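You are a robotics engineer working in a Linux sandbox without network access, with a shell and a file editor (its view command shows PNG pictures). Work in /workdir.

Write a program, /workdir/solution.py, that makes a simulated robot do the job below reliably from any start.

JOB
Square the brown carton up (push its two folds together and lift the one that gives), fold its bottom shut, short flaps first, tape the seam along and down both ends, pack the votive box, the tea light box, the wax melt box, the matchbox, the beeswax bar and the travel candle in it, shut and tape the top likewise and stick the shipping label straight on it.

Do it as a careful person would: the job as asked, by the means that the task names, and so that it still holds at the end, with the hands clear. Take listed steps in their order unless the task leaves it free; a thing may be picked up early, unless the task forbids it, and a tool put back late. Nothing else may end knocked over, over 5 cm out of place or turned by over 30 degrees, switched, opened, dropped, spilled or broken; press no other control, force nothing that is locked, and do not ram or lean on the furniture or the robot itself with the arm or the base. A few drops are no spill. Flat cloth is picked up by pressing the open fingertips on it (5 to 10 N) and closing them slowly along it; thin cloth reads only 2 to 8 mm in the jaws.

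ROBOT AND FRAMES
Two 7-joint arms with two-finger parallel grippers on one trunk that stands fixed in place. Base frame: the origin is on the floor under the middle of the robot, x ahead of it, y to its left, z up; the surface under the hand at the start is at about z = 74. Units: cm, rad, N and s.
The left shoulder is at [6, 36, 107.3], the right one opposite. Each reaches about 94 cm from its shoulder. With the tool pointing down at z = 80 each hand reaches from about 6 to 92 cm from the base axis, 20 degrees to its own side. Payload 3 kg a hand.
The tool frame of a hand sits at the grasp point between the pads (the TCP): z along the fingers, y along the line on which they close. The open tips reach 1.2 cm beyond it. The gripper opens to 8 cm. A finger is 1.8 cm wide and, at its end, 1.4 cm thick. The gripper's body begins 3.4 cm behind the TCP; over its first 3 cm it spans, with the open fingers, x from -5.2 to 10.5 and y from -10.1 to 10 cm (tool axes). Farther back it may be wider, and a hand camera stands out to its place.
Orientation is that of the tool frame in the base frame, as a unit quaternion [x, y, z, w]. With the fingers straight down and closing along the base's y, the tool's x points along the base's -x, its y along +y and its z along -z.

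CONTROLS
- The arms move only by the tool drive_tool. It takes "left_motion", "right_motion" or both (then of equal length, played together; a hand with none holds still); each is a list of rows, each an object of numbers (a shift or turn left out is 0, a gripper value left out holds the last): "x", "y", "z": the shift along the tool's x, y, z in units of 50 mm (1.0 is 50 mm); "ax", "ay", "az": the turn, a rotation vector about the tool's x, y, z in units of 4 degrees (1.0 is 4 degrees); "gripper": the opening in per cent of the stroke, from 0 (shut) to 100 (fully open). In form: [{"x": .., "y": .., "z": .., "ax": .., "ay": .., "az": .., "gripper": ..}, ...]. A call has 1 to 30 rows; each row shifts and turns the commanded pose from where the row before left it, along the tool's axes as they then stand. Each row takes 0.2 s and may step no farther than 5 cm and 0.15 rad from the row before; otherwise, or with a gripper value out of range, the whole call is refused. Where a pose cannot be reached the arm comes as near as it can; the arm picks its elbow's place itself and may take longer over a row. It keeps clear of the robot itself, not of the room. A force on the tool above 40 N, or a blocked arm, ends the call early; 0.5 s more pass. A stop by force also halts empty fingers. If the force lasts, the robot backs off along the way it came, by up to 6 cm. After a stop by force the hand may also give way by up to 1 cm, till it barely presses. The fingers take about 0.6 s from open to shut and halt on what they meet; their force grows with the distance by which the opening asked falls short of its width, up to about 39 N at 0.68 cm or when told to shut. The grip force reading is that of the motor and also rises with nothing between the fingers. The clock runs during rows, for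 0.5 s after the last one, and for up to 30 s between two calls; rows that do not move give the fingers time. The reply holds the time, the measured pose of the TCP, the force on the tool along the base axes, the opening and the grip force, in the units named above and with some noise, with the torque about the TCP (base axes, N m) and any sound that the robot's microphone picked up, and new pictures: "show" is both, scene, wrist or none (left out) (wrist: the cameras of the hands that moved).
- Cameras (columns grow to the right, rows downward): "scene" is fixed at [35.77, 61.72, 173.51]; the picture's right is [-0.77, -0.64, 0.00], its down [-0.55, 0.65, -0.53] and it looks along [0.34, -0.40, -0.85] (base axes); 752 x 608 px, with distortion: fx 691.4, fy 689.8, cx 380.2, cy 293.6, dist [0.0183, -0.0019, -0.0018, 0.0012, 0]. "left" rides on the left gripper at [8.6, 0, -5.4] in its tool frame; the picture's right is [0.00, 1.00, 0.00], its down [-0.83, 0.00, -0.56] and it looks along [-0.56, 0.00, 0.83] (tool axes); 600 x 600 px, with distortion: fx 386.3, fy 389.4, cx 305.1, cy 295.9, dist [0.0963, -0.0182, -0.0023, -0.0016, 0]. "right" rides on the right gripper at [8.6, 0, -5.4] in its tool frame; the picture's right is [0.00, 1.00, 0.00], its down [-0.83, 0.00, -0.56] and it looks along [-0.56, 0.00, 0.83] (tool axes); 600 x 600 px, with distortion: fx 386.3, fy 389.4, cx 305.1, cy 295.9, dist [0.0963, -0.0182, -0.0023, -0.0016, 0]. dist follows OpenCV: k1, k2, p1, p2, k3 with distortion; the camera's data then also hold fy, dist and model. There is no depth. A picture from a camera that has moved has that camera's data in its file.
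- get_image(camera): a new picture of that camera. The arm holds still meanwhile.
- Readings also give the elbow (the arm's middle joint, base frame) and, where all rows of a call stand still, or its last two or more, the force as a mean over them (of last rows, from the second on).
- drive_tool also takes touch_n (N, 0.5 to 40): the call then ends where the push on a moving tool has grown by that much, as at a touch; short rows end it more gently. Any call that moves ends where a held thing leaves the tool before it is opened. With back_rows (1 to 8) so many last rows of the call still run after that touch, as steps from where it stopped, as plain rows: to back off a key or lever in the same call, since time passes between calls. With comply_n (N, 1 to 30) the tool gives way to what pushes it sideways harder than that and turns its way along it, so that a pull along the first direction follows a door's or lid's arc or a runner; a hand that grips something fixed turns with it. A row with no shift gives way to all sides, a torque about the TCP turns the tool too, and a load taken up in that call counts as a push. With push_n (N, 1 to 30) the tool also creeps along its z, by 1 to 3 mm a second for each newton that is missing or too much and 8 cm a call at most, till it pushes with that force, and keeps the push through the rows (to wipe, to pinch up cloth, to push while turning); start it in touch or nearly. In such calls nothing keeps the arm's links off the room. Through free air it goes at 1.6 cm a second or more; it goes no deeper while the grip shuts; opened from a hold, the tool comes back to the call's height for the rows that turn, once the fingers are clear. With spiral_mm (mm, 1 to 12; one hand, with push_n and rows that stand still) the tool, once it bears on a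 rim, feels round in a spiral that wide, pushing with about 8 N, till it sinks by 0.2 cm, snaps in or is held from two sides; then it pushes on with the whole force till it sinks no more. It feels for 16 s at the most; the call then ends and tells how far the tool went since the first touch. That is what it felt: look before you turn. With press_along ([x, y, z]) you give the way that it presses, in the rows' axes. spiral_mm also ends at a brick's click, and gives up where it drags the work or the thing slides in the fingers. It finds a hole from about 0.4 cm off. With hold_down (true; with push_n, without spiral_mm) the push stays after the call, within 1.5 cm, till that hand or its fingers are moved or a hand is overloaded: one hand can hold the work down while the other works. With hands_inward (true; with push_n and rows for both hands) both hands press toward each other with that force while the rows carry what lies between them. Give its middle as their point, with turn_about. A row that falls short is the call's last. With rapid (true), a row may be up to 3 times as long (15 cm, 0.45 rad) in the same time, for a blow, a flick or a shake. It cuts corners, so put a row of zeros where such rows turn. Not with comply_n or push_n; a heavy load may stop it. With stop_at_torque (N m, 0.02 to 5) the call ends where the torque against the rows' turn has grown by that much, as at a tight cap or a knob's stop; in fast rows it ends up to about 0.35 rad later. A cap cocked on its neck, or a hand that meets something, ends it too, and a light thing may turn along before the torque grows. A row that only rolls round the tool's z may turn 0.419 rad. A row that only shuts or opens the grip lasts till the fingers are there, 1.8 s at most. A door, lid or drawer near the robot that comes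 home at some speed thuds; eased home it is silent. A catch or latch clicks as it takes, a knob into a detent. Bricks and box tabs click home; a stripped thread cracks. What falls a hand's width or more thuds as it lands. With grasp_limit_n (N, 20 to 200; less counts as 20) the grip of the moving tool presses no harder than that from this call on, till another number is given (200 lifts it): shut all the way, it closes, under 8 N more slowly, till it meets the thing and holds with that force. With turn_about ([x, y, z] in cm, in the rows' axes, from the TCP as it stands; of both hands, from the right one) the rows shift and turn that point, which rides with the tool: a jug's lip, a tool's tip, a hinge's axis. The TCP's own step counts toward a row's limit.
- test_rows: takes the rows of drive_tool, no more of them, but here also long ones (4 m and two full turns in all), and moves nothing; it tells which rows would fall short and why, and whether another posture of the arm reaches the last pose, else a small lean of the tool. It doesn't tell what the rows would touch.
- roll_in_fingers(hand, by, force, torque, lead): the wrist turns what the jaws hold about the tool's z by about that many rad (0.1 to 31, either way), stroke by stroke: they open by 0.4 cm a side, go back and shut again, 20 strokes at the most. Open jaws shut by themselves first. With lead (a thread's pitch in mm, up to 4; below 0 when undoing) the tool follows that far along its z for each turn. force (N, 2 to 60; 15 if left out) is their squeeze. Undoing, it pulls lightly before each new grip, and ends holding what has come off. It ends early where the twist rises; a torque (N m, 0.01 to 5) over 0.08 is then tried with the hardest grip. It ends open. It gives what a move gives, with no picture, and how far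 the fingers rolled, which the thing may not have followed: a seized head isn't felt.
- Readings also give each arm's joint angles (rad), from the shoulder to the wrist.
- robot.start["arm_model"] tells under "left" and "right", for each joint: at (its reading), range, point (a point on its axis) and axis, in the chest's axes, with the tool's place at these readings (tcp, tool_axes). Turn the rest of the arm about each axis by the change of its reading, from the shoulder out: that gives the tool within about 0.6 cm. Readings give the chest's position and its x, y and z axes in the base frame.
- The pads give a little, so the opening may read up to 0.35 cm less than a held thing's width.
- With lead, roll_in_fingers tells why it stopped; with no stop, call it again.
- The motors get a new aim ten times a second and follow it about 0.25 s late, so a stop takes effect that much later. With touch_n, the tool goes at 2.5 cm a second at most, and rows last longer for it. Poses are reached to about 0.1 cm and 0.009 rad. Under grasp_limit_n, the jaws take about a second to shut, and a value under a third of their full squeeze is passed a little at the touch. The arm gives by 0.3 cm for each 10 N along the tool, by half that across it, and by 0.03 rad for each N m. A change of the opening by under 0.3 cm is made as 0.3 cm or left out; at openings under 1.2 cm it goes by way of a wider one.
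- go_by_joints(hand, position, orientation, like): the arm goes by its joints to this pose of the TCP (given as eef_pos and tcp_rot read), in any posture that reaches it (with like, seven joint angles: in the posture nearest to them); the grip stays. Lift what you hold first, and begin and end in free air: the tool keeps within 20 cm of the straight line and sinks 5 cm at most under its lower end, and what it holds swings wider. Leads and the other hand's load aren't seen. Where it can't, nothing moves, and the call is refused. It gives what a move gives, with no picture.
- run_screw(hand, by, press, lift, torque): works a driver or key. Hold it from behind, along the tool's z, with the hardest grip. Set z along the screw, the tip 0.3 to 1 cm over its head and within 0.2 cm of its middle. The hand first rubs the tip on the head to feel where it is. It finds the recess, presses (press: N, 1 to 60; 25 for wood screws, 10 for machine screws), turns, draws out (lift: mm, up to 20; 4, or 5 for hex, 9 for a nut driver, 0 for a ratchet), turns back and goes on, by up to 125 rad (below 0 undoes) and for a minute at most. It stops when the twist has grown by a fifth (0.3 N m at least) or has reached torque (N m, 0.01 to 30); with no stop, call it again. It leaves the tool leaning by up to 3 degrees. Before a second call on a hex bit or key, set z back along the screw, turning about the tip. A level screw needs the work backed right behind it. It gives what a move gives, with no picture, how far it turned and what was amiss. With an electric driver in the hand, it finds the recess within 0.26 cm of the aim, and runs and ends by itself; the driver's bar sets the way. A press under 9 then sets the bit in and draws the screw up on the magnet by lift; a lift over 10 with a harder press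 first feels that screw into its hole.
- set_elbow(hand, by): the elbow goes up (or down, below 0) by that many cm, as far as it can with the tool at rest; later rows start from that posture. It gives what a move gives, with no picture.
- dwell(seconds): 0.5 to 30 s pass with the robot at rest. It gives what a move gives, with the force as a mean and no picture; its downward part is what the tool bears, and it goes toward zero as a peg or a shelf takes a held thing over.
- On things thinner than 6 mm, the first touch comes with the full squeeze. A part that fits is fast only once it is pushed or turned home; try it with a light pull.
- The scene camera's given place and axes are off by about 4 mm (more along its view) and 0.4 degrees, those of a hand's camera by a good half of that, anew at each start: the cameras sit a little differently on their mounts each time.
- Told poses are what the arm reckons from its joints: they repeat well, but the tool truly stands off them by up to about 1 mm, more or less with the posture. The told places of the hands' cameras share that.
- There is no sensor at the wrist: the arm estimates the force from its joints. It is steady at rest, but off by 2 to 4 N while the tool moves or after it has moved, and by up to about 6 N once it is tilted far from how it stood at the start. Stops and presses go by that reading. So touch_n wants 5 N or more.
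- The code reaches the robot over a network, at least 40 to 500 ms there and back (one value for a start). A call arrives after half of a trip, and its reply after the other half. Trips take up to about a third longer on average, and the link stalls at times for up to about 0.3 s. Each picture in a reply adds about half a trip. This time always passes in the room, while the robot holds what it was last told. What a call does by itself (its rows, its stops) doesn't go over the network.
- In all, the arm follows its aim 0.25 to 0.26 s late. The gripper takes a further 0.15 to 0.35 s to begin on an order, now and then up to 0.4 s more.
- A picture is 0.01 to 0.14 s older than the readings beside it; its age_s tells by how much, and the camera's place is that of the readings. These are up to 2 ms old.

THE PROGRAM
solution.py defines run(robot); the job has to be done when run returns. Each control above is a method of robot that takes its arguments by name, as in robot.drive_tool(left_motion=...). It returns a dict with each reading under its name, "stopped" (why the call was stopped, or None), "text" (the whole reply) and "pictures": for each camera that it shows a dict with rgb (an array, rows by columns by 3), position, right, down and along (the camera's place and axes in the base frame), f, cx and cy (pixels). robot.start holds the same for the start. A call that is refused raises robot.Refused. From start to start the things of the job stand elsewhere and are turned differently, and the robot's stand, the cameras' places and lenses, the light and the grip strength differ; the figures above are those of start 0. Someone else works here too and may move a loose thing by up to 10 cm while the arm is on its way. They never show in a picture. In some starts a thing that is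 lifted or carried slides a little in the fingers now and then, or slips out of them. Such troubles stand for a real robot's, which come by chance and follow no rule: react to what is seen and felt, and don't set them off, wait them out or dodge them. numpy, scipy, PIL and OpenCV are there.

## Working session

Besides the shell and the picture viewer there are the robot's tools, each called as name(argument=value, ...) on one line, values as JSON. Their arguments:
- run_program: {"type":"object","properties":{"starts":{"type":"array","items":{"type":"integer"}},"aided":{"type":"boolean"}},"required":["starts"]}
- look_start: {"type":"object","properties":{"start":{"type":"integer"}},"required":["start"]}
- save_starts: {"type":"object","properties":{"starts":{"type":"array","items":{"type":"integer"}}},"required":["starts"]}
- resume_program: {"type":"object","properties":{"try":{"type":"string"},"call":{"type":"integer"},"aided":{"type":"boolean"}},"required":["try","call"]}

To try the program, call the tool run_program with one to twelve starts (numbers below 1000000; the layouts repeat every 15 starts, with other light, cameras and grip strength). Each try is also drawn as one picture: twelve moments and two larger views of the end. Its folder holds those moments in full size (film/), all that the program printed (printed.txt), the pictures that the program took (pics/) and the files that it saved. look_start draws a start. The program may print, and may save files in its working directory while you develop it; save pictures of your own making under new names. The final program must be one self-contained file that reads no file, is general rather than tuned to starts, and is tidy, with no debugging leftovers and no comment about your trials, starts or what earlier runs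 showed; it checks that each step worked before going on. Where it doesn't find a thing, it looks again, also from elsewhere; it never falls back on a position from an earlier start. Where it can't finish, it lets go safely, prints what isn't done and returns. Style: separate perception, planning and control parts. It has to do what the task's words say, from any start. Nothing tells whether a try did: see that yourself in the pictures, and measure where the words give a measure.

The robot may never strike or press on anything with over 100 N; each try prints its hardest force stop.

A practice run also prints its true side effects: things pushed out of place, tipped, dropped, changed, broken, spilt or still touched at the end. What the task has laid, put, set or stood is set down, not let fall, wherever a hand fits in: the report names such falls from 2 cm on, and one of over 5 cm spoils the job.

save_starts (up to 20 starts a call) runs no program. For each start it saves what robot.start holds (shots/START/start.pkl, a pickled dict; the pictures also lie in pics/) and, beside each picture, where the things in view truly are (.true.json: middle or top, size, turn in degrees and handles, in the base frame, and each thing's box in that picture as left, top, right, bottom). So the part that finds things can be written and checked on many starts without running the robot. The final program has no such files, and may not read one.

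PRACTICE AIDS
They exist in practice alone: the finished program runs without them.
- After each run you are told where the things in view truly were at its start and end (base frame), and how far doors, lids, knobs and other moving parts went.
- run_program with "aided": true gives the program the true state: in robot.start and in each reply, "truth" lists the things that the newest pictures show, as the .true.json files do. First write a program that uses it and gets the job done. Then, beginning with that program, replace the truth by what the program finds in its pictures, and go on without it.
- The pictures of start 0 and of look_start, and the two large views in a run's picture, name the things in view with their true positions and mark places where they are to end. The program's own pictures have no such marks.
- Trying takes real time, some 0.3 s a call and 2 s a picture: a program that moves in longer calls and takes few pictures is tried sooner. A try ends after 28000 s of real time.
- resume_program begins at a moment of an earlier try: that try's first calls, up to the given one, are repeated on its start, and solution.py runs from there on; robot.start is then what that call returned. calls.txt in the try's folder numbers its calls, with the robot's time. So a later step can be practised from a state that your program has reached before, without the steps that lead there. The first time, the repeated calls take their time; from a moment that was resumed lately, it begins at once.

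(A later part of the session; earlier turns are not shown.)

```bash
cd /workdir/dev; cat a_core.py b_see.py
```

```text
"""Set up, pack, tape and label a folding carton with two arms.

The file has five parts: geometry, perception, planning, control, and the job that ties them together.
Lengths are in cm, angles in degrees, forces in N.
"""
import contextlib
import itertools
import math

import cv2
import numpy as np
from scipy.ndimage import grey_erosion, map_coordinates
from scipy.optimize import least_squares
from scipy.spatial import cKDTree
from scipy.spatial.transform import Rotation

# ======================================================================================================================
# Geometry
# ======================================================================================================================

X, Y, Z = np.eye(3)
LEFT, RIGHT = HANDS = "left", "right"
SIDE = {LEFT: 1, RIGHT: -1}
SHOULDER = {LEFT: np.array([6.0, 36.0, 107.3]), RIGHT: np.array([6.0, -36.0, 107.3])}
TABLE, TABLE_EDGE = 74.0, 53.0
TIP = 1.2


class Failed(Exception):
    """A step of the job could not be done."""


class Stopped(Failed):
    """A move ended early."""


def unit(v):
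    v = np.asarray(v, float)
    return v / np.linalg.norm(v)


def rot(axis, degrees):
    return Rotation.from_rotvec(unit(axis) * math.radians(degrees)).as_matrix()


def sin(degrees):
    return math.sin(math.radians(degrees))


def cos(degrees):
    return math.cos(math.radians(degrees))


def heading(degrees):
    return np.array([cos(degrees), sin(degrees), 0.0])


def bearing(v):
    return math.degrees(math.atan2(v[1], v[0]))


def wrap(degrees, period=360.0):
    return (degrees + period / 2) % period - period / 2


def ramp(value, start, end):
    return float(np.clip((value - start) / (end - start), 0, 1))


def sweep(start, end, step):
    """Values after `start` up to `end`, no more than `step` apart."""
    return np.linspace(start, end, max(math.ceil(abs(end - start) / step), 1) + 1)[1:]


def tool_axes(fingers, camera):
    """Tool frame with the fingers along one vector and the camera toward another."""
    z = unit(fingers)
    x = unit(camera - z * (z @ camera))
    return np.column_stack([x, np.cross(z, x), z])


def turn_between(a, b):
    return math.degrees(Rotation.from_matrix(a.T @ b).magnitude())


DOWN = tool_axes(-Z, -X)


class Pose:
    """A place p and an orientation R, optionally with a jaw opening."""

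    def __init__(self, p, R, jaw=None):
        self.p, self.R, self.jaw = np.asarray(p, float), R, jaw

    @staticmethod
    def level(x, y, z, yaw):
        return Pose([x, y, z], rot(Z, yaw))

    @staticmethod
    def placing(local, point, R, jaw=None):
        """The pose that has orientation R and puts its own point `local` at `point`."""
        return Pose(np.asarray(point, float) - R @ np.asarray(local, float), R, jaw)

    @property
    def yaw(self):
        return bearing(self.R[:, 0])

    def at(self, *local):
        return self.p + self.R @ np.array(local, float)

    def carry(self, points):
        return self.p + points @ self.R.T

    def local(self, points):
        return (np.asarray(points, float) - self.p) @ self.R

    def shifted(self, by):
        return Pose(self.p + by, self.R, self.jaw)

    def backed(self, distance):
        return self.shifted(-distance * self.R[:, 2])

    def at_height(self, z):
        return Pose([*self.p[:2], z], self.R, self.jaw)

    def turned(self, axis, degrees, about):
        Q = rot(axis, degrees)
        return Pose(about + Q @ (self.p - about), Q @ self.R, self.jaw)

    def opened(self, jaw):
        return Pose(self.p, self.R, jaw)

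    def apart(self, other, lever=10.0):
        """How far a point `lever` from the origin may lie from its place under the other pose."""
        return np.linalg.norm(self.p - other.p) + lever * math.radians(turn_between(self.R, other.R))

    def __mul__(self, other):
        return Pose(self.p + self.R @ other.p, self.R @ other.R, other.jaw)

    def inverse(self):
        return Pose(-self.p @ self.R, self.R.T)


def between(a, b, share):
    spin = Rotation.from_matrix(a.R.T @ b.R).as_rotvec()
    return Pose(a.p + (b.p - a.p) * share, a.R @ Rotation.from_rotvec(spin * share).as_matrix(), b.jaw)


def box(low, high):
    return np.array([[x, y, z] for x in (low[0], high[0]) for y in (low[1], high[1]) for z in (low[2], high[2])], float)


def drum(x, y, radius, low, high):
    return np.array([[x + radius * cos(a), y + radius * sin(a), z] for a in range(0, 360, 15) for z in (low, high)])


def cloud(parts):
    """Points about a centimetre apart all over the parts, which are boxes or drums."""
    points = [np.zeros((0, 3))]
    for part in parts:
        if len(part) == 8:
            edges = part[[4, 2, 1]] - part[0]
            shares = [np.linspace(0, 1, round(np.linalg.norm(edge)) + 1) for edge in edges]
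            points.append(part[0] + np.stack(np.meshgrid(*shares), -1).reshape(-1, 3) @ edges)
        else:
            low, high = part[::2], part[1::2]
            points += [low + share * (high - low) for share in np.linspace(0, 1, 5)]
            points += [high + share * (high.mean(axis=0) - high) for share in (0.25, 0.5, 0.75)]
    return np.vstack(points)


def hand_boxes(jaw):
    """Lower and upper corners of the gripper's parts in the tool frame: body, motor, camera and fingers."""
    half = jaw / 2
    fingers = np.array([[-0.9, half, -2.4, 0.9, half + 1.4, TIP], [-1.05, half, -3.4, 1.05, half + 2.6, -1.6]])
    return np.vstack([[[-2.9, -10.2, -11, 2.9, 10.2, -3.4], [-5.2, -1.5, -8.2, -2.5, 1.5, -4.5], [7.6, -1.4, -8.4, 11.1, 1.4, -5.1]],
                      fingers, fingers[:, [0, 4, 2, 3, 1, 5]] * [1, -1, 1, 1, -1, 1]]).reshape(-1, 2, 3)


# The carton: inner lengths of its walls, width of its flaps, thickness of its card.
LONG, SHORT, DEPTH, FLAP, CARD = 22.0, 16.0, 10.2, 8.0, 0.35
FAR_FLAP, LEFT_FLAP, NEAR_FLAP, RIGHT_FLAP = range(4)


def tube_parts(skew, upper, lower):
    """Walls and flaps of the carton around its middle, x along the long walls and z along the tube.

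    `skew` is the angle between its walls; `upper` and `lower` are the angles of the flaps, 0 open and 90 shut.
    """
    long, short = LONG / 2 * X, SHORT / 2 * heading(skew)
    corners, parts = box((-1, 0, 0), (1, 1, CARD)), []
    for k, (middle, half) in enumerate(((long, short), (short, -long), (-long, -short), (-short, long))):
        inward, crease = np.cross(Z, unit(half)), DEPTH / 2 - (0.4 if k in (FAR_FLAP, NEAR_FLAP) else 0)
        parts.append(middle - crease * Z + corners @ [half, 2 * crease * Z, -inward])
        for up, angle in ((Z, upper[k]), (-Z, lower[k])):
            along, normal = cos(angle) * up + sin(angle) * inward, sin(angle) * up - cos(angle) * inward
            parts.append(middle + crease * up + corners @ [half - 0.15 * unit(half), FLAP * along, normal])
    return parts


class LyingCarton:
    """The tube on its front wall: `hinge` is the middle of that wall's right crease, `axis` runs from bottom to top."""

    def __init__(self, x, y, yaw, skew):
        self.values, self.skew = [x, y, yaw, skew], skew
        self.hinge, self.axis, self.across = np.array([x, y, TABLE + CARD]), heading(yaw), heading(yaw + 90)

    def fold(self, skew):
        return self.hinge + SHORT * (sin(skew) * Z - cos(skew) * self.across)

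    def shifted(self, by, skew=None):
        return LyingCarton(*(self.hinge + by)[:2], self.values[2], self.skew if skew is None else skew)

    @property
    def middle(self):
        return (self.hinge + self.fold(self.skew) + LONG * self.across) / 2

    def parts(self):
        frame = Pose(self.middle, np.column_stack([-self.across, Z, -self.axis]))
        return [frame.carry(part) for part in tube_parts(self.skew, [0] * 4, [0] * 4)]


class StandingCarton:
    """The tube on end, either on its open top flaps or on its shut bottom; x runs along the seam, away from the robot."""

    def __init__(self, upright, x, y, yaw, skew, *flaps):
        self.upright, self.values, self.skew, self.flaps = upright, [x, y, yaw, skew, *flaps], skew, np.array(flaps)
        self.rim = Pose.level(x, y, TABLE + DEPTH + (0 if upright else FLAP), yaw)
        self.top, self.floor = self.rim.shifted(CARD * Z), self.rim.at_height(TABLE + 0.4)

    def with_flaps(self, short, long):
        return StandingCarton(self.upright, *self.values[:4], short, long, short, long)

    def parts(self):
        frame = self.rim.shifted(-DEPTH / 2 * Z)
        return [frame.carry(part) for part in tube_parts(self.skew, self.flaps, [90 * self.upright] * 4)]


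TEA, VOTIVE, CANDLE = "tea light box", "votive box", "travel candle"
WAX, MATCHES, BEESWAX = "wax melt box", "matchbox", "beeswax bar"
SIZE = {TEA: (8.2, 4.2, 3.4), VOTIVE: (4.8, 4.8, 4.2), CANDLE: (5.5, 5.5, 3.7),
        WAX: (8.5, 5.0, 2.8), MATCHES: (5.8, 3.8, 1.8), BEESWAX: (6.6, 3.0, 2.2)}


def good_shape(name):
    """A good in its own frame: origin under its middle, x along it."""
    length, width, height = SIZE[name]
    if name == CANDLE:
        return drum(0, 0, width / 2, 0, height)
    return box((-length / 2, -width / 2, 0), (length / 2, width / 2, height))


# The tape gun lies on its side; its x runs from the handle to the roller.
GUN_LEVEL, ROLLER, ROLLER_RADIUS = TABLE + 2.9, np.array([14.2, -5.1, 0.0]), 1.15
GUN_HUB = np.array([3.8, 0.9, 2.4])
GUN_HANDLE, GUN_ROLL = box((-15.3, -2.8, -1.6), (-2.3, -0.6, 1.6)), drum(*GUN_HUB[:2], 5.3, -2.4, 2.4)
GUN_PARTS = [GUN_HANDLE, GUN_ROLL, box((8, -6.3, -2.9), (15.4, -1.5, 2.9))]
GUN_GRASP = Pose(np.array([-4.2, -1.7, 1.3]) - ROLLER, DOWN)


def gun_grip(seat):
    """The hand in the frame of the roller, off its proper grasp by a shift and a turn about the line between the pads."""
    return Pose(GUN_GRASP.p + seat[:3], rot(Y, seat[3]) @ GUN_GRASP.R)


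# The label lies on its feeder; its x runs from the free end to the feeder.
LABEL_LEVEL, LABEL_LENGTH, LABEL_WIDTH = TABLE + 7.5, 11.4, 7.6
LABEL = box((-LABEL_LENGTH / 2, -LABEL_WIDTH / 2, -0.02), (LABEL_LENGTH / 2, LABEL_WIDTH / 2, 0))
FEEDER = box((-3.3, -6, -7.5), (8.5, 6, -0.7))

# The far side of the table is kept clear, as the leaflet stands there.
BACK_OF_TABLE = box((94, -50, TABLE), (95, 50, TABLE + 2))
from a_core import *  #D


# ======================================================================================================================
# Perception: colour masks from the hand cameras, and silhouettes of the models fitted to them
# ======================================================================================================================

# Range of hue and least saturation, once the table has been balanced to grey.
COLOUR = {TEA: (195, 228, 0.2), VOTIVE: (250, 295, 0.17), WAX: (100, 160, 0.17), MATCHES: (-18, 16, 0.3),
          BEESWAX: (34, 58, 0.55), CANDLE: (34, 58, 0.55), "card": (20, 46, 0.3), "tape": (16, 38, 0.67),
          "red": (-18, 16, 0.5), "handle": (-18, 9, 0.5)}


def reported_pose(reply, hand):
    return Pose(reply[hand + "_eef_pos"], Rotation.from_quat(reply[hand + "_tcp_rot"]).as_matrix())


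def grown(mask, pixels):
    """The mask dilated by so many pixels, or eroded where that is below zero."""
    kernel = cv2.getStructuringElement(cv2.MORPH_ELLIPSE, (2 * abs(pixels) + 1,) * 2)
    return (cv2.dilate if pixels > 0 else cv2.erode)(mask.astype(np.uint8), kernel) > 0


def blobs(mask, least=60):
    """Convex outlines of the mask's connected parts, largest first."""
    contours = cv2.findContours(mask.astype(np.uint8), cv2.RETR_EXTERNAL, cv2.CHAIN_APPROX_SIMPLE)[0]
    return [cv2.convexHull(c) for c in sorted(contours, key=cv2.contourArea, reverse=True) if cv2.contourArea(c) > least]


class View:
    """One picture of a hand camera, undistorted and balanced against the table's colour `white`."""

    def __init__(self, reply, hand, white=None):
        picture = reply["pictures"][hand]
        self.lens = np.array([[picture["f"], 0, picture["cx"]], [0, picture.get("fy", picture["f"]), picture["cy"]], [0, 0, 1]])
        self.camera = Pose(picture["position"], np.column_stack([picture[axis] for axis in ("right", "down", "along")]))
        rgb = cv2.undistort(np.ascontiguousarray(picture["rgb"]), self.lens, np.array(picture.get("dist", [0] * 5), float))
        rgb = cv2.GaussianBlur(rgb.astype(np.float32), (0, 0), 1.0)
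        self.shape = rgb.shape[:2]
        self.pixels = np.dstack(np.meshgrid(np.arange(self.shape[1]), np.arange(self.shape[0])))
        self.ground = self.on_level(self.pixels, TABLE)
        frame = np.pad(np.zeros(np.subtract(self.shape, 8), bool), 4, constant_values=True)
        self.hidden = frame | grown(self.draw([part for h in HANDS for part in self._robot_parts(reply, h, h == hand)]), 7)
        self.white = self._table_colour(rgb) if white is None else white
        self.rgb = (rgb / self.white).astype(np.float32)
        hue, self.saturation, self.value = cv2.split(cv2.cvtColor(self.rgb, cv2.COLOR_RGB2HSV))
        self.hue = (hue + 40) % 360 - 40

    @staticmethod
    def _robot_parts(reply, hand, own):
        pose, boxes = reported_pose(reply, hand), hand_boxes(reply[hand + "_gripper_width"])
        if own:
            return [pose.carry(box(*corners)) for corners in boxes[3:]]
        link = box((-7, -7, -7), (7, 7, 7))
        forearm = np.vstack([pose.at(0, 0, -21) + link, reply[hand + "_elbow"] + link])
        return [pose.carry(box(*corners)) for corners in (*boxes, ((-5, -5, -26), (5, 5, -11)))] + [forearm]

    def _table_colour(self, rgb):
        greyish = rgb.min(axis=2) > 0.7 * rgb.max(axis=2)
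        return np.median(rgb[self.over_table(TABLE) & greyish & ~self.hidden], axis=0)

    def project(self, points):
        local = self.camera.local(points)
        depth = np.maximum(local[:, 2], 1.0)
        return local[:, :2] / depth[:, None] * self.lens.diagonal()[:2] + self.lens[:2, 2], depth

    def on_level(self, pixels, z):
        """Where the rays through the pixels meet a level plane."""
        plane = (np.asarray(pixels, float) - self.lens[:2, 2]) / self.lens.diagonal()[:2]
        rays = plane @ self.camera.R[:, :2].T + self.camera.R[:, 2]
        return self.camera.p + rays * (z - self.camera.p[2]) / np.minimum(rays[..., 2:], -0.02)

    def over_table(self, z):
        """The pixels that show the working part of the table, for things of about that height."""
        x, y = np.moveaxis(self.on_level(self.pixels, z)[..., :2], -1, 0)
        return (self.ground[..., 0] > TABLE_EDGE - 3) & (x < 98) & (y > -62) & (y < 78)

    def fill(self, outlines):
        mask = np.zeros(self.shape, np.uint8)
        for outline in outlines:
            cv2.fillConvexPoly(mask, cv2.convexHull(np.round(outline).astype(np.int32)), 1)
        return mask > 0

    def draw(self, parts):
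        return self.fill([self.project(part)[0] for part in parts if self.camera.local(part)[:, 2].max() > 1])

    def colour(self, name):
        low, high, saturation = COLOUR[name]
        return (self.hue > low) & (self.hue < high) & (self.saturation > saturation) & (self.value > 0.06)

    def middle(self, mask, z):
        return self.on_level(self.pixels[mask].mean(axis=0), z)


class Sighting:
    """The mask of a thing in a view, with each pixel's signed distance from the mask's edge."""

    def __init__(self, view, mask, hidden=False):
        self.view, self.mask, self.hidden = view, mask, view.hidden | hidden
        outside, inside = (cv2.distanceTransform(m.astype(np.uint8), cv2.DIST_L2, 5) for m in (~mask, mask))
        self.field = cv2.GaussianBlur(np.clip(outside - inside + mask - 0.5, -150, 150).astype(np.float32), (0, 0), 1.0)

    def outline(self, parts):
        """Visible points of the parts' silhouette, as weights on their corners."""
        corners = self.view.project(np.vstack(parts))[0]
        weights, first = [], 0
        for part in parts:
            hull = first + cv2.convexHull(corners[first:first + len(part)].astype(np.float32), returnPoints=False).ravel()
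            for a, b in zip(hull, np.roll(hull, 1)):
                count = min(int(np.linalg.norm(corners[a] - corners[b]) / 7 + 0.7), 200)
                shares = (np.arange(count) + 0.5) / max(count, 1)
                weights.append(np.zeros((count, len(corners))))
                weights[-1][:, a], weights[-1][:, b] = shares, 1 - shares
            first += len(part)
        weights = np.vstack(weights)
        unseen = self.hidden | grown(self.view.draw(parts), -2)
        column, row = np.clip(np.round(weights @ corners), 0, np.subtract(self.view.shape[::-1], 1)).astype(int).T
        return weights[~unseen[row, column]]

    def overlap(self, parts):
        """How well a single part covers the mask, from 0 to 1; lower where much of it is out of sight."""
        drawn, seen = self.view.draw(parts), ~self.hidden
        whole = cv2.contourArea(cv2.convexHull(self.view.project(parts[0])[0].astype(np.float32))) + 1
        return (drawn & self.mask & seen).sum() / (((drawn | self.mask) & seen).sum() + 1) * min((drawn & seen).sum() / whole / 0.7, 1)

    def misses(self, parts, outline):
        """How far outside the mask each point of the outline lies, in cm."""
        corners, depth = self.view.project(np.vstack(parts))
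        pixels = map_coordinates(self.field, (outline @ corners).T[::-1], output=float, order=1, mode="nearest")
        return pixels * (outline @ depth) / self.view.lens[0, 0]


def fit(model, guess, spread, sightings, scales=(2.5, 1.0, 0.4, 0.15)):
    """The values near `guess` for which the silhouette of model(values) fits best, and the share of it that fits."""
    guess, spread = np.array(guess, float), np.array(spread, float)
    values = guess

    def misses(trial):
        parts = model(trial)
        return np.concatenate([sighting.misses(parts, outline) for sighting, outline in zip(sightings, outlines)])

    def residuals(change):
        miss = misses(guess + change * spread)
        return scale * np.r_[np.sign(miss) * np.sqrt(np.log1p((miss / scale) ** 2)), 1.5 * change]

    for scale in scales:
        outlines = [sighting.outline(model(values)) for sighting in sightings]
        if sum(map(len, outlines)) < 12:
            return guess, 0.0
        values = guess + spread * least_squares(residuals, (values - guess) / spread, max_nfev=12, ftol=1e-4).x
    return values, float(np.mean(np.abs(misses(values)) < 0.35))


def best_fit(model, guesses, spread, sightings, enough=0.85):
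    """Fit from one guess after the other, until one fits well enough."""
    best = guesses[0], 0.0
    for guess in guesses:
        best = max(best, fit(model, guess, spread, sightings), key=lambda result: result[1])
        if best[1] > enough:
            break
    return best


def find_table_end(view):
    """The y at which the table ends on the left: the first sharp line that runs away from the robot, or the view's end."""
    ys = np.arange(48, 86, 0.5)
    points = np.array([[x, y, TABLE] for y in ys for x in range(55, 92)])
    column, row = np.clip(np.round(view.project(points)[0]), 0, np.subtract(view.shape[::-1], 1)).astype(int).T
    colours = np.log(view.rgb[row, column] + 0.05).reshape(len(ys), -1, 3)
    seen = ~view.hidden[row, column].reshape(len(ys), -1)
    for k in range(len(ys) - 3):
        steps = np.abs(colours[k + 3] - colours[k]).max(axis=1)[seen[k] & seen[k + 3]]
        if len(steps) < 12 or np.percentile(steps, 30) > 0.1:
            return ys[k + 2]
    return ys[-1]


def card_sighting(view, covers):
    """Card and the tape on it. The floor has about the same colour, so outlines against it are left out, as against `covers`."""
    mask = grown(grown(view.colour("card"), -1), 3)
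    return Sighting(view, grown(mask, -2), (view.ground[..., 0] < TABLE_EDGE) | grown(view.draw(covers), 4))


def nearby(values):
    """A guess, and others around it for a thing that may have been moved."""
    offsets = [(0, 0, 0)] + [(7 * cos(a), 7 * sin(a), 0) for a in range(0, 360, 60)] + [(0, 0, -20), (0, 0, 20)]
    return [np.r_[np.add(values[:3], offset), values[3:]] for offset in offsets]


def find_flat_carton(view):
    """A first guess of the flat carton from the largest patch of plain card."""
    x, y, _ = np.moveaxis(view.ground, -1, 0)
    plain = view.colour("card") & ~view.colour("tape") & (x > TABLE_EDGE) & (np.abs(y) < 55) & view.over_table(TABLE)
    patches = blobs(grown(grown(grown(grown(plain, -1), 4), -8), 5), 5000)
    if not patches:
        return None
    (x, y), (width, height), angle = cv2.minAreaRect(view.on_level(patches[0][:, 0], TABLE + 1)[:, :2].astype(np.float32))
    yaw = wrap(angle + (90 if width > height else 0), 180)
    return LyingCarton(*(np.array([x, y]) - (LONG - SHORT) / 2 * heading(yaw + 90)[:2]), yaw, 2)


def fit_lying_carton(views, guess, covers=(), flat=False):
    sightings = [card_sighting(view, covers) for view in views]
    guesses = nearby(guess.values)
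    guesses[1:1] = [[*guess.values[:3], skew] for skew in (() if flat else (2, 25, 50, 85))]
    values, quality = best_fit(lambda v: LyingCarton(*v).parts(), guesses, [6, 6, 15, 0.1 if flat else 20], sightings, 0.72)
    return LyingCarton(*values), quality


def fit_standing_carton(views, guess, covers=()):
    sightings = [card_sighting(view, covers) for view in views]
    guesses = nearby(guess.values)
    guesses[1:1] = [guess.with_flaps(*flaps).values for flaps in ((0, 0), (78, 0), (78, 40), (90, 90), (78, -58), (0, -58))]
    values, quality = best_fit(lambda v: StandingCarton(guess.upright, *v).parts(), guesses, [6, 6, 15, 4, 12, 12, 12, 12], sightings, 0.7)
    return StandingCarton(guess.upright, *values), quality


def agreement(views, parts, covers):
    """The share of the parts' visible outline that lies on an edge of card; 1 where too little of it shows to tell."""
    sightings = [card_sighting(view, covers) for view in views]
    misses = np.concatenate([sighting.misses(parts, sighting.outline(parts)) for sighting in sightings])
    return float(np.mean(np.abs(misses) < 0.9)) if len(misses) > 25 else 1.0


def seam_taped(views, top):
    """Whether the seam shows the colour of tape from end to end, and the card beside it does not."""
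    def share(view, x, y):
        patch = view.draw([top.carry(box((x - 2, y - 1, 0), (x + 2, y + 1, 0)))]) & ~view.hidden
        return (view.colour("tape") & patch).sum() / max(patch.sum(), 1)

    return any(all(share(view, x, 0) - share(view, x, 5.5) > 0.5 for x in (-8, -4, 0, 4, 8)) for view in views)


def shows_good(view, name, pose):
    """Whether the good's colour shows where it would be at this pose. Glare may hide most of it."""
    patch = view.draw([pose.carry(good_shape(name))]) & ~view.hidden
    return (view.colour(name) & patch).sum() > 0.05 * patch.sum()


def good_masks(view, name, hidden):
    """Patches of a good's colour, with the print and the glare on them filled in."""
    low, high = COLOUR[name][:2]
    strong = grown(grown(view.colour(name), -1), 1) & ~view.hidden & ~hidden
    pale = (view.hue > low - 8) & (view.hue < high + 8) & (view.saturation > 0.1) & (view.saturation < 0.35) & (view.value > 1.15)
    for outline in blobs(grown(grown(strong | pale | (view.saturation < 0.12) & (view.value > 1.55), 2), -2)):
        mask = view.fill([outline])
        if (mask & strong).sum() > 0.15 * mask.sum():
            yield mask


def fit_good(view, name, level=TABLE, covers=()):
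    """Every place in the view where the good fits, as (pose, quality), the best first; `covers` may hide it."""
    shape, hidden, found = good_shape(name), view.draw(covers), []

    def model(values):
        return [Pose.level(*values[:2], level, values[2]).carry(shape)]

    for mask in good_masks(view, name, hidden):
        x, y, _ = view.middle(mask, level + SIZE[name][2] / 2)
        if not (48 < x < 100 and -62 < y < 80 and 0.3 < mask.sum() / (view.draw(model([x, y, 0])).sum() + 1) < 2):
            continue
        sighting = Sighting(view, mask, hidden)
        for yaw in {CANDLE: [0], VOTIVE: [0, 45]}.get(name, [0, 60, 120]):
            values, share = fit(model, [x, y, yaw], [3, 3, 90], [sighting], (1.0, 0.5, 0.25, 0.12))
            found.append((Pose.level(*values[:2], level, values[2]), sighting.overlap(model(values)) * (1 + share) / 2))
    return sorted(found, key=lambda place: -place[1])


def find_goods(view, names, covers=()):
    """The goods that stand on the table in this view. Two of them share a colour, so each patch goes to the better fit."""
    places = [(quality, name, pose) for name in names for pose, quality in fit_good(view, name, covers=covers) if quality > 0.62]
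    found = {}
    for _, name, pose in sorted(places, key=lambda place: -place[0]):
        if name not in found and all(np.linalg.norm(pose.p - other.p) > 2.8 for other in found.values()):
            found[name] = pose
    return found


def fit_gun(view, guess=None, covers=()):
    """The gun as it lies on its side, and the quality of the fit, which is low unless its handle shows."""
    guesses = [] if guess is None else [[*guess.p[:2], guess.yaw]]
    reds = [view.middle(view.fill([outline]), GUN_LEVEL + 2) for outline in blobs(view.colour("red") & view.over_table(GUN_LEVEL), 300)[:4]]
    for hub, handle in ((a, b) for a in reds for b in reds if 7 < np.linalg.norm(a - b) < 16):
        yaw = bearing(hub - handle) - 11
        guesses.append([*(hub - rot(Z, yaw) @ GUN_ROLL.mean(axis=0))[:2], yaw])

    def model(values):
        return [Pose.level(*values[:2], GUN_LEVEL, values[2]).carry(part) for part in (GUN_HANDLE, GUN_ROLL)]

    cover = grown(view.draw(covers), 3)
    sighting = Sighting(view, grown(grown(view.colour("red") | view.colour("tape") & ~cover, 2), -2), cover)
    best = None, 0.0
    for start in guesses:
        values, share = fit(model, start, [5, 5, 20], [sighting])
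        handle = view.draw(model(values)[:1])
        shown = (handle & view.colour("red")).sum() / (handle.sum() + 1)
        best = max(best, (Pose.level(*values[:2], GUN_LEVEL, values[2]), share * min(shown / 0.4, 1)), key=lambda result: result[1])
        if best[1] > 0.75:
            break
    return best


def held_handle(view, hand):
    """The mask of the handle in the fingers, and whether its end shows: too glossy for colour, that is the first sharp edge."""
    mask = grown(grown(view.colour("handle"), -2), 2)
    (left, top), (right, _) = view.project(hand.carry(np.array([[0, -1, 0], [0, 1, 0]])))[0].astype(int)
    margin = (right - left) // 4
    colours = np.log(view.rgb[top:-40, left + margin:right - margin].mean(axis=1) + 0.02)
    steps = np.abs(colours[4:] - colours[:-4]).max(axis=1)
    if steps.max() < 0.4:
        return mask, False
    first = np.argmax(steps > 0.55 * steps.max())
    end = top + 2 + first + np.argmax(steps[first:first + 8])
    mask[top:end, left:right], mask[end:] = True, False
    return mask, True


def fit_gun_seat(view, hand, first=None):
    """How the gun sits between the pads, as for gun_grip, and the quality of that fit.

    Once the seat is known from a `first` view, the gun can only slide and turn, and twist the jaws a little.
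    """
    middle = GUN_HANDLE.mean(axis=0)
    rounded = np.vstack([middle + (GUN_HANDLE - middle) * scale for scale in ([1, 1, 0.4], [1, 0.7, 0.95])])

    def model(values):
        return [(hand.turned(hand.R[:, 2], values[4], hand.p) * gun_grip(values).inverse()).carry(rounded - ROLLER)]

    def quality(values):
        drawn, seen = view.draw(model(values)), ~view.hidden
        return (drawn & red.mask & seen).sum() / (((drawn | red.mask) & seen).sum() + 1)

    mask, end_shows = held_handle(view, hand)
    red = Sighting(view, mask)
    if first is None:
        guesses, spread = [np.zeros(5)], [3, 0.3, 1, 10, 0.01]
    else:
        guesses = [np.r_[first + [slide, 0, 0, turn], 0] for slide in ([0] if end_shows else [-3, -6]) for turn in (0, -12, 12)]
        spread = [3, 0.1, 0.03, 10, 5]
    best = max((fit(model, guess, spread, [red], (0.5, 0.2, 0.08, 0.03))[0] for guess in guesses), key=quality)
    return best[:4], quality(best)


def fit_label(view, level=LABEL_LEVEL):
    """The label, as the patch of its size that is much whiter than what lies around it."""
    best, whiteness = (None, 0.0), view.value * (1 - view.saturation)

    def model(values):
        return [Pose.level(*values[:2], level, values[2]).carry(LABEL)]

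    for brightness in (1.35, 1.2, 1.1, 1.55, 0.95):
        bright = (view.value > brightness) & (view.saturation < 0.22) & view.over_table(level) & ~view.hidden
        for outline in blobs(grown(grown(grown(grown(bright, -1), 1), 6), -6), 1500)[:4]:
            mask = view.fill([outline])
            x, y, _ = view.middle(mask, level)
            size = mask.sum() / (view.draw(model([x, y, 0])).sum() + 1)
            if not 0.6 < size < 1.4 or np.median(whiteness[grown(mask, 8) & ~grown(mask, 3)]) > 0.65 * np.median(whiteness[mask]):
                continue
            sighting = Sighting(view, mask)
            for yaw in (-30, 30):
                values, share = fit(model, [x, y, yaw], [3, 3, 60], [sighting], (1.0, 0.5, 0.25, 0.12))
                label = Pose.level(*values[:2], level, wrap(values[2], 180))
                best = max(best, (label, share * sighting.overlap(model(values))), key=lambda result: result[1])
        if best[1] > 0.85:
            break
    return best
```

```bash
cd /workdir/dev; cat e_job.py
```

```text
from d_control import *  #D
from b_see import *  #D


# ======================================================================================================================
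# The job: look, plan, act, and check each step
# ======================================================================================================================

GOODS_LOOKS = [((56, 44, 120), (72, 44)), ((58, 22, 116), (78, 22)), ((58, 62, 116), (76, 60)),
               ((70, 46, 114), (78, 36)), ((44, 36, 114), (62, 36)), ((58, 12, 118), (72, -4))]
CARTON_LOOKS = [((54, 14, 122), (72, 7)), ((52, 28, 120), (70, 18)), ((58, 6, 118), (74, -4))]
TOOL_LOOKS = [((56, -26, 120), (74, -26)), ((60, -42, 114), (78, -38)), ((58, -12, 116), (76, -18)), ((48, -34, 114), (68, -30)),
              ((78, -18, 108), (80, 10))]
# Where the cameras go, ahead of a known carton and to its side, when it stands free and when the left hand is on it.
FREE_LOOKS, HELD_LOOKS = ((-20, 22), (-24, 19), (-8, 28)), ((-4, 30), (4, 28), (-10, 32))


class Job:
    """What is known of the table, and the steps that change it."""

    def __init__(self, robot):
        self.arms = Arms(robot)
        self.white, self.goods, self.packed = {}, {}, []
        self.carton = self.gun = self.gun_place = self.gun_seat = self.gun_slid = self.feeder = self.station = self.table_end = None
        self.held = self.load = self.put_back = None
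        self.taped = self.carton_disturbed = False

    # Looking ----------------------------------------------------------------------------------------------------------

    def view(self, hand):
        reply = self.arms.picture(hand)
        view = View(reply, hand, self.white.get(hand))
        self.white[hand] = view.white
        keep(reply, hand, view)  #D
        return view

    def look(self, hand, eye, target):
        self.arms.rise(106, [hand])
        self.arms.jump(hand, eye_pose(eye, (*target, TABLE)[:3]))
        return self.view(hand)

    def park(self, hand):
        self.arms.rise(106, [hand])
        self.arms.jump(hand, PARK[hand])

    def gun_parts(self):
        return [self.gun.carry(part) for part in GUN_PARTS] if self.gun else []

    def loose_parts(self):
        return self.gun_parts() + [pose.carry(good_shape(name)) for name, pose in self.goods.items()]

    def held_parts(self):
        return [self.arms.pose(LEFT).carry(self.load)] if self.held else []

    def lookalikes(self):
        """What has a colour like that of card, or hides it."""
        return self.gun_parts()[1:2] + self.held_parts() + [pose.carry(good_shape(name)) for name, pose in self.goods.items() if name in (CANDLE, BEESWAX)]

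    def note_goods(self, view):
        """Update the places of the goods that this view shows, and give their names. One in another's place is mistaken for it."""
        names = [name for name in SLOTS if name not in self.packed and name != self.held]
        found = find_goods(view, names, self.gun_parts() + self.carton_cover() + self.held_parts())
        unseen = [pose for name, pose in self.goods.items() if name not in found]
        found = {name: pose for name, pose in found.items() if all(np.linalg.norm(pose.p - other.p) > 2.8 for other in unseen)}
        self.goods.update(found)
        return set(found)

    def carton_cover(self):
        return self.carton.parts() if isinstance(self.carton, StandingCarton) else []

    def find_goods(self, names):
        missing = set(names)
        for eye, target in GOODS_LOOKS:
            missing -= self.note_goods(self.look(LEFT, eye, target))
            if not missing:
                return
        for name in missing:
            self.goods.pop(name, None)
        raise Failed(f"the {' and the '.join(sorted(missing))} cannot be found")

    def find_gun(self):
        for eye, target in TOOL_LOOKS:
            gun, quality = fit_gun(self.look(RIGHT, eye, target), self.gun, self.carton_cover())
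            cmp_flat("red tape gun", gun, quality)  #D
            if quality > 0.55:
                self.gun = gun
                return
        raise Failed("the tape gun cannot be found")

    def find_label(self):
        for eye, target in TOOL_LOOKS:
            label, quality = fit_label(self.look(RIGHT, eye, target))
            cmp_flat("shipping label", label, quality)  #D
            if quality > 0.8:
                return label
        raise Failed("the label cannot be found")

    def find_carton(self, guess, offsets=FREE_LOOKS, hands=HANDS):
        """Fit the carton to views from both sides, and from other places if it does not fit."""
        standing = isinstance(guess, StandingCarton)
        middle = guess.rim.p if standing else guess.middle
        for x, y in offsets:
            eyes = {hand: (max(middle[0] + x, 40), np.clip(middle[1], 0, 16) + SIDE[hand] * y, max(middle[2] + 23, 112)) for hand in hands}
            views = [self.look(hand, eye, middle - 3 * Z) for hand, eye in eyes.items()]
            carton, quality = (fit_standing_carton(views, guess, self.lookalikes()) if standing
                               else fit_lying_carton(views, guess, self.lookalikes()))
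            cmp_carton(carton, quality, views)  #D
            if quality > 0.5 and carton.values[0] > TABLE_EDGE:
                self.carton, self.carton_disturbed, self.taped = carton, False, standing and seam_taped(views, carton.top)
                return carton
        raise Failed("the carton is not where or as it should be")

    def confirm_carton(self, hands=HANDS):
        """From just above the carton: has anybody moved it since it was looked at?"""
        share = agreement([self.view(hand) for hand in hands], self.carton.parts(), self.lookalikes())
        if share < 0.8: say(f"confirm {share:.2f}")  #D
        if share < 0.2:
            raise Failed("the carton has moved")

    # Trying again -----------------------------------------------------------------------------------------------------

    def let_go(self, hands=HANDS):
        """Put back what is held, and take the hands clear."""
        arms, put_back, self.put_back = self.arms, self.put_back, None
        for hand in hands:
            arms.forget_aim(hand)
        try:
            if put_back:
                put_back()
        except Failed as why:
            print(f"Could not put it back: {why}")
            failed(self)  #D
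        self.held = None
        for hand in hands:
            if arms.aim[hand].p[2] < 105:
                arms.set_jaw(hand, min(arms.jaw(hand) + 1.5, 8))
                arms.follow({hand: [arms.aim[hand].backed(4)]}, step=1)
        with contextlib.suppress(Stopped):
            arms.rise(108, hands)

    def persist(self, step, *arguments, tries=3, hands=HANDS):
        """Do a step that begins by looking and ends by checking, anew where it fails."""
        for _ in range(tries - 1):
            try:
                return step(*arguments)
            except Failed as why:
                print(f"Trying again: {why}")
                failed(self)  #D
                self.let_go(hands)
        return step(*arguments)

    # The goods --------------------------------------------------------------------------------------------------------

    def free_level(self):
        """The height above which nothing on the left half of the table is in the way."""
        return max(np.vstack(self.carton.parts())[:, 2].max(), TABLE + SIZE[VOTIVE][2]) + 2.5

    def check_goods(self, *needed):
        """From close by: are the goods where they were seen?"""
        before = dict(self.goods)
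        seen = self.note_goods(self.view(LEFT))
        for name in needed: cmp_flat(name, self.goods[name] if name in seen else None, 0)  #D
        if set(needed) - seen or any(np.linalg.norm(self.goods[n].p - before[n].p) > 2.2 for n in seen & set(before)):
            raise Failed("the goods are not where they were seen")

    def pick(self, name, grip):
        """Hover over the good, look at it once more, and take it."""
        arms, good = self.arms, self.goods[name]
        hover = within_reach(LEFT, (good * grip).backed(8).opened(8), 0.5)
        high = within_reach(LEFT, hover.at_height(max(hover.p[2], self.free_level() + 4, 90)), 2)
        arms.rise(high.p[2], [LEFT])
        arms.swing({LEFT: [high, hover]})
        self.check_goods(name)
        turn = 0 if name == CANDLE else wrap(self.goods[name].yaw - good.yaw, 90 if name == VOTIVE else 180)
        self.goods[name] = Pose.level(*self.goods[name].p, good.yaw + turn)
        grasp = self.goods[name] * grip
        self.held, self.load, self.put_back = name, grip.local(good_shape(name)), lambda: self.drop_off(grasp.opened(None))
        grasp_good(arms, name, grasp)

    def carry(self, goal):
        self.arms.travel({LEFT: carrying_way(self.arms.aim[LEFT], goal, self.load, self.free_level())}, step=3, turn=6)

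    def drop_off(self, grasp):
        """Take the good that is in the fingers back to where it stood."""
        if holds(self.arms, self.held):
            if np.linalg.norm((self.arms.aim[LEFT].p - grasp.p)[:2]) > 4:
                self.carry(grasp)
            set_down(self.arms, self.held, grasp)

    def move_good(self, name, grip, place):
        self.pick(name, grip)
        goal = (place * grip).opened(None)
        self.carry(goal)
        self.check_goods()
        set_down(self.arms, name, goal)
        self.held, self.put_back, self.goods[name] = None, None, place
        self.arms.move(LEFT, within_reach(LEFT, self.arms.aim[LEFT].backed(6), 0), step=1.5)

    def packing_obstacles(self):
        return cloud(self.carton_cover() or StandingCarton(True, *self.station.p[:2], 0, 90, 0, -58, 0, -58).parts())

    def plan_fetch(self, awkward):
        """The move of one good that brings those named nearer to being ready for packing."""
        present, reserved = cloud(self.carton.parts() + self.gun_parts()), self.packing_obstacles()
        if not self.carton_cover():
            brace = [brace_pose(self.carton).carry(box(*corners)) for corners in hand_boxes(0)[:3]]
            reserved = np.vstack([reserved, cloud(self.carton.shifted(4 * self.carton.across).parts() + brace)])
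        return plan_fetch(awkward, self.goods, present, reserved, self.table_end)

    def lay_out_goods(self):
        """While the carton is still flat, fetch the goods that the hand could not get at once it stands."""
        for _ in range(8):
            hidden = hidden_goods(self.goods, self.packing_obstacles())
            fetch = hidden and self.plan_fetch(hidden)
            if not fetch:
                return
            try:
                self.move_good(*fetch)
            except Failed as why:
                print(f"Trying again: {why}")
                failed(self)  #D
                self.let_go()
            self.find_goods(SLOTS)

    def make_room(self, carton, lane):
        """Fetch the goods away that stand where the left hand is to brace the carton."""
        for name in list(self.goods):
            fetch = brace_room(carton, lane, goods_cloud({name: self.goods[name]})) < 0.1 and self.plan_fetch([name])
            if fetch:
                say(f"room {name}")  #D
                self.move_good(*fetch)
                self.park(LEFT)

    def ready_grip(self, name):
        """The grip that takes the good for packing, once it or its neighbours have been moved to allow one."""
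        for _ in range(5):
            self.find_goods([name])
            merit, grip = packing_grip(name, self.goods[name], np.vstack([self.packing_obstacles(), goods_cloud(self.goods, name)]))
            if merit > 0:
                return grip
            fetch = self.plan_fetch([name])
            if not fetch:
                break
            self.move_good(*fetch)
        raise Failed(f"there is no way to take the {name}")

    def pack_good(self, name):
        arms = self.arms
        if self.carton_disturbed:
            self.find_carton(self.carton)
            self.park(RIGHT)
        self.pick(name, self.ready_grip(name))
        goal = (slot_pose(self.carton, name) * grip_on(name, *SLOTS[name][2:])).opened(None)
        try:
            self.carry(goal)
            self.confirm_carton([LEFT])
            set_down(arms, name, goal, feel=name != TEA)
        except Failed as why:
            failed(self)  #D
            arms.forget_aim(LEFT)
            self.carton_disturbed, lost = True, "left the tool" in str(why) or not holds(arms, name)
            if not lost or np.linalg.norm((arms.aim[LEFT].p - goal.p)[:2]) > 20:
                raise
            print(f"The {name} has slipped out over the carton: {why}")
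            arms.set_jaw(LEFT, 6)
        self.held, self.put_back = None, None
        arms.shift(LEFT, 3.7 * Z, step=1)
        if name == TEA and arms.aim[LEFT].p[2] < self.carton.rim.p[2]:
            self.carton_disturbed = True
            push_aside(arms, self.carton.floor)
        arms.rise(101, [LEFT])
        self.check_packed(name)

    def check_packed(self, name):
        """From above the carton: is the good in its place, or at least no longer on the table?"""
        del self.goods[name]
        if not shows_good(self.view(LEFT), name, slot_pose(self.carton, name)):
            say(f"UNSEEN {name}")  #D
            if any(name in self.note_goods(self.look(LEFT, *look)) for look in GOODS_LOOKS):
                raise Failed(f"the {name} has not got into the carton")
            print(f"The {name} does not show at its place in the carton.")
        see_packed(self, name)  #D
        self.packed.append(name)

    def pack(self):
        self.persist(self.flare)
        self.park(RIGHT)
        for name in SLOTS:
            self.persist(self.pack_good, name, tries=6)

    # The carton -------------------------------------------------------------------------------------------------------

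    def survey(self):
        self.find_gun()
        self.gun_place, self.feeder = self.gun, self.find_label().carry(FEEDER)
        self.park(RIGHT)
        self.table_end = find_table_end(self.look(LEFT, *GOODS_LOOKS[0]))
        self.find_goods(SLOTS)
        self.table_end = max(self.table_end, *(good.p[1] + 3 for good in self.goods.values()))
        say(f"end {self.table_end:.1f}")  #D
        for eye, target in CARTON_LOOKS:
            view = self.look(LEFT, eye, target)
            guess = find_flat_carton(view)
            carton, quality = fit_lying_carton([view], guess, self.lookalikes(), flat=True) if guess else (None, 0.0)
            cmp_carton(carton, quality, [view]) if guess else None  #D
            if quality > 0.6:
                self.carton, self.station = carton, plan_station(self.gun, cloud(self.gun_parts()))
                return
        raise Failed("the carton cannot be found")

    def open_up(self):
        carton = self.find_carton(self.carton)
        for _ in range(2):
            if carton.skew < 6 and plan_lane(carton, cloud(self.loose_parts()))[1] < 0.7:
                by = plan_drag(carton, cloud(self.loose_parts()))
                say(f"drag {by[:2]}")  #D
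                drag_flat_carton(self.arms, carton, by)
                carton = self.find_carton(carton.shifted(by))
        if carton.skew < 25:
            lane = plan_lane(carton, cloud(self.loose_parts()))[2]
            by = plan_opening_shift(carton, lane, cloud(self.loose_parts()))
            self.make_room(carton.shifted(by, 35), lane)
            self.arms.swing({hand: [pose.shifted(22 * Z), pose.shifted(12 * Z)] for hand, pose in fold_fingers(carton, lane).items()})
            self.confirm_carton()
            open_folds(self.arms, carton, fold_fingers(carton, lane), by)
            if self.find_carton(carton.shifted(by, 38)).skew < 25:
                raise Failed("the carton did not open")

    def square(self):
        if self.carton.skew < 25:
            self.persist(self.open_up)
        elif self.find_carton(self.carton).skew < 25:
            raise Failed("the carton has fallen flat")
        if self.carton.skew < 70:
            lane = plan_creasing_lane(self.carton, cloud(self.loose_parts()))
            self.make_room(self.carton, lane)
            set_creases(self.arms, self.carton, lane, self.confirm_carton)
            if self.find_carton(self.carton.shifted(0, 83)).skew < 70:
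                raise Failed("the carton does not stay square")

    def stand(self):
        if isinstance(self.carton, LyingCarton):
            carton, self.station = self.find_carton(self.carton), plan_station(self.gun, cloud(self.loose_parts()))
            self.park(LEFT)
            stand_up(self.arms, carton, self.station, self.confirm_carton)
            self.carton = StandingCarton(False, *self.station.p[:2], 0, carton.skew, 0, 0, 0, 0)
        self.find_carton(self.carton)

    def shut(self):
        """Shut the upper end, which the left hand then holds down."""
        carton = self.find_carton(self.carton)
        long = carton.flaps[[LEFT_FLAP, RIGHT_FLAP]]
        if min(long) > 72:
            return hold_seam(self.arms, carton.top)
        if max(long) < 20:
            fold_short_flaps(self.arms, carton, self.confirm_carton)
            carton = self.find_carton(carton.with_flaps(78, long.mean()))
            if min(carton.flaps[[FAR_FLAP, NEAR_FLAP]]) < 45:
                raise Failed("a short flap did not stay down")
        shut_long_flaps(self.arms, carton, self.confirm_carton)
        carton = self.find_carton(carton.with_flaps(90, 90), HELD_LOOKS, [RIGHT])
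        if min(carton.flaps[[LEFT_FLAP, RIGHT_FLAP]]) < 70:
            raise Failed("a long flap is not shut")

    def refit_gun(self, view):
        gun, quality = fit_gun(view, self.gun, self.carton_cover())
        cmp_flat("red tape gun", gun, quality)  #D
        if quality < 0.5 or gun.apart(self.gun) > 2.5:
            raise Failed("the tape gun is not where it was seen")
        self.gun = gun

    def tidy_gun(self, leeway=4):
        """See to it that the gun lies at its place, or within `leeway` of it and ready to be taken."""
        left_hand = [self.arms.pose(LEFT).carry(box(*corners)) for corners in hand_boxes(8)]
        obstacles = np.vstack([cloud([*self.carton.parts(), self.feeder, BACK_OF_TABLE, *left_hand]), goods_cloud(self.goods)])
        for _ in range(6):
            self.find_gun()
            off, (x, y, _) = self.gun.apart(self.gun_place), self.gun.p
            if off < 3 or off < leeway and judge_grip(gun_grasp(self.gun).opened(6), obstacles, RIGHT) > 0:
                return
            self.refit_gun(self.look(RIGHT, (min(x, 77), min(y - 22, -18), 108), self.gun.p))
            way = sliding_way(plan_slide(self.gun, self.gun_place, obstacles), obstacles)
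            say(f"stray {self.gun.p[0]:.0f},{self.gun.p[1]:.0f},{self.gun.yaw:.0f} n{len(way)}")  #D
            if len(way) < 2:
                raise Failed("the tape gun lies out of reach")
            slide_gun(self.arms, way)
            self.gun = way[-1] * way[0].inverse() * self.gun
        raise Failed("the tape gun does not get back to its place")

    def pick_gun(self):
        self.tidy_gun(9)
        grasp = gun_grasp(self.gun).opened(8)
        self.arms.swing({RIGHT: [grasp.shifted(28 * Z), grasp.shifted(13 * Z)]})
        self.refit_gun(self.view(RIGHT))
        take_gun(self.arms, gun_grasp(self.gun).opened(6))
        self.gun_seat = fit_gun_seat(self.view(RIGHT), self.arms.pose(RIGHT))[0]
        self.gun_slid, self.put_back = np.zeros(4), self.put_gun_back

    def gun_slide(self):
        """How far the gun has slid and turned in the fingers since it was taken. Turned far, its handle covers the lens."""
        if self.arms.jaw(RIGHT) < 1.5:
            raise Failed("the gun has slipped out of the fingers")
        seat, quality = fit_gun_seat(self.view(RIGHT), self.arms.pose(RIGHT), self.gun_seat)
        self.gun_slid = seat - self.gun_seat if quality > 0.7 else np.r_[self.gun_slid[:3], -25]
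        if abs(self.gun_slid[0]) > 0.5 or abs(self.gun_slid[3]) > 2: say(f"slide{self.gun_slid[0]:.1f},{self.gun_slid[3]:.0f}q{quality:.1f}")  #D
        return self.gun_slid

    def put_gun_back(self):
        return_gun(self.arms, self.gun_place, gun_grip(self.gun_slide()), self.carton.top)
        lay_gun_down(self.arms, gun_grasp(self.gun_place, gun_grip(self.gun_slide() * [1, 1, 1, 0])))
        self.gun, self.put_back = self.gun_place, None

    def start_tape(self):
        """Bring the gun to the far wall, held about as it was taken, and tape up that wall."""
        if self.carton_disturbed:
            self.find_carton(self.carton, HELD_LOOKS, [RIGHT])
        self.pick_gun()
        renew_hold(self.arms)
        self.carton_disturbed, taping = True, Taping(self.arms, self.carton.top)
        taping.approach()
        taping.allow_for(self.gun_slide())
        taping.up_far_wall()
        return taping

    def shut_and_tape(self):
        """Gives whether the strip is in one piece."""
        self.shut()
        whole = self.persist(self.start_tape, tries=5, hands=[RIGHT]).finish()
        try:
            self.put_gun_back()
        except Failed as why:
            print(f"Trying again: {why}")
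            failed(self)  #D
            self.let_go([RIGHT])
        self.arms.shift(LEFT, 4 * Z, step=1)
        if min(self.find_carton(self.carton).flaps[[LEFT_FLAP, RIGHT_FLAP]]) < 72 or not self.taped:
            raise Failed("the tape does not hold the flaps")
        return whole

    def seal(self):
        for _ in range(2):
            if self.persist(self.shut_and_tape, tries=4):
                return
            print("The tape has torn on the way, so another strip goes over it.")
        self.persist(self.shut_and_tape)

    def turn_upright(self):
        if not self.carton.upright:
            self.station = plan_station(self.gun, cloud(self.loose_parts()))
            turn_over(self.arms, self.find_carton(self.carton), self.station, self.confirm_carton)
            self.carton = StandingCarton(True, *self.station.p[:2], 0, 90, 0, 0, 0, 0)
        self.find_carton(self.carton)
        if self.taped:
            self.carton = StandingCarton(False, *self.carton.values[:4], 90, 90, 90, 90)
            raise Failed("the carton still stands bottom up")

    def flare(self):
        carton = self.find_carton(self.carton)
        flare_long_flaps(self.arms, carton, self.confirm_carton)
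        if max(self.find_carton(carton.with_flaps(0, -58)).flaps[[LEFT_FLAP, RIGHT_FLAP]]) > -40:
            raise Failed("the long flaps do not stay out of the way")

    def pick_label(self, place):
        arms, label = self.arms, self.find_label()
        pinch = label_pinch(label)
        hover = pinch.shifted(17 * Z - 8 * label.R[:, 0])
        for posture in LABEL_POSTURES:
            arms.jump(RIGHT, hover, posture)
            if arms.reaches(RIGHT, [pinch.shifted(-5 * label.R[:, 0]), pinch, hover, laying_pose(place, 58), laying_pose(place, 14)]):
                break
        seen, quality = fit_label(self.view(RIGHT))
        cmp_flat("shipping label", seen, quality)  #D
        if quality < 0.6 or seen.apart(label) > 2.5:
            raise Failed("the label is not where it was seen")
        take_label(arms, between(label, seen, 0.5))

    def put_label_on(self):
        arms, top = self.arms, self.find_carton(self.carton).top
        place = top * LABEL_PLACE
        arms.swing({LEFT: [Pose(top.at(0, 14, 16), tool_axes(-Z, top.R[:, 1]), 8)]})
        hold_left_flap(arms, top)
        self.pick_label(place)
        renew_hold(arms)
        self.view(RIGHT)  #D
        for lowest, shift in ((14, 0), (12, 0.6), (11.5, -0.3)):
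            stick_label(arms, place.shifted(shift * top.R[:, 1]), lowest)
            stuck, quality = fit_label(self.view(RIGHT), place.p[2])
            if quality > 0.5 and stuck.apart(place) < 6:
                break
            print("Trying again: the label has stayed on the finger")
        else:
            raise Failed("the label does not come off the finger")
        smooth_label(arms, between(place, stuck, 0.5))
        arms.shift(LEFT, 4 * Z, step=1)
        self.park(LEFT)

    def check_label(self):
        place = self.find_carton(self.carton).top * LABEL_PLACE
        for eye in (place.at(-14, -8, 28), place.at(-6, -16, 28), place.at(-18, 2, 30)):
            stuck, quality = fit_label(self.look(RIGHT, eye, place.p), place.p[2])
            cmp_flat("shipping label", stuck, quality); say(f"label off {place.local(stuck.p).round(1)} {stuck.yaw - place.yaw:.1f}" if stuck else "")  #D
            if quality > 0.6 and stuck.apart(place) < 3:
                return
        raise Failed("the label does not lie straight on the carton")


def run(robot):
    job = Job(robot)
    steps = [("find the things", job.survey, 2),
             ("lay the goods out", job.lay_out_goods, 2),
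             ("square the carton up", job.square, 3),
             ("stand it bottom up", job.stand, 3),
             ("shut and tape the bottom", job.seal, 1),
             ("put the tape gun aside", job.tidy_gun, 3),
             ("turn the carton over", job.turn_upright, 3),
             ("pack the goods", job.pack, 1),
             ("shut and tape the top", job.seal, 1),
             ("stick the label on", job.put_label_on, 3),
             ("get the label straight", job.check_label, 1),
             ("put the tape gun back", job.tidy_gun, 3)]
    steps = restore(job, steps)  #D
    for done, (what, step, tries) in enumerate(steps):
        if stage(job, what): return  #D
        try:
            job.persist(step, tries=tries)
        except Failed as why:
            failed(job)  #D
            print(f"Stopped: {why}. Not done: {'; '.join(what for what, _, _ in steps[done:])}.")
            job.let_go()
            return
    job.park(RIGHT)
    print("The carton is packed, taped and labelled.")
```

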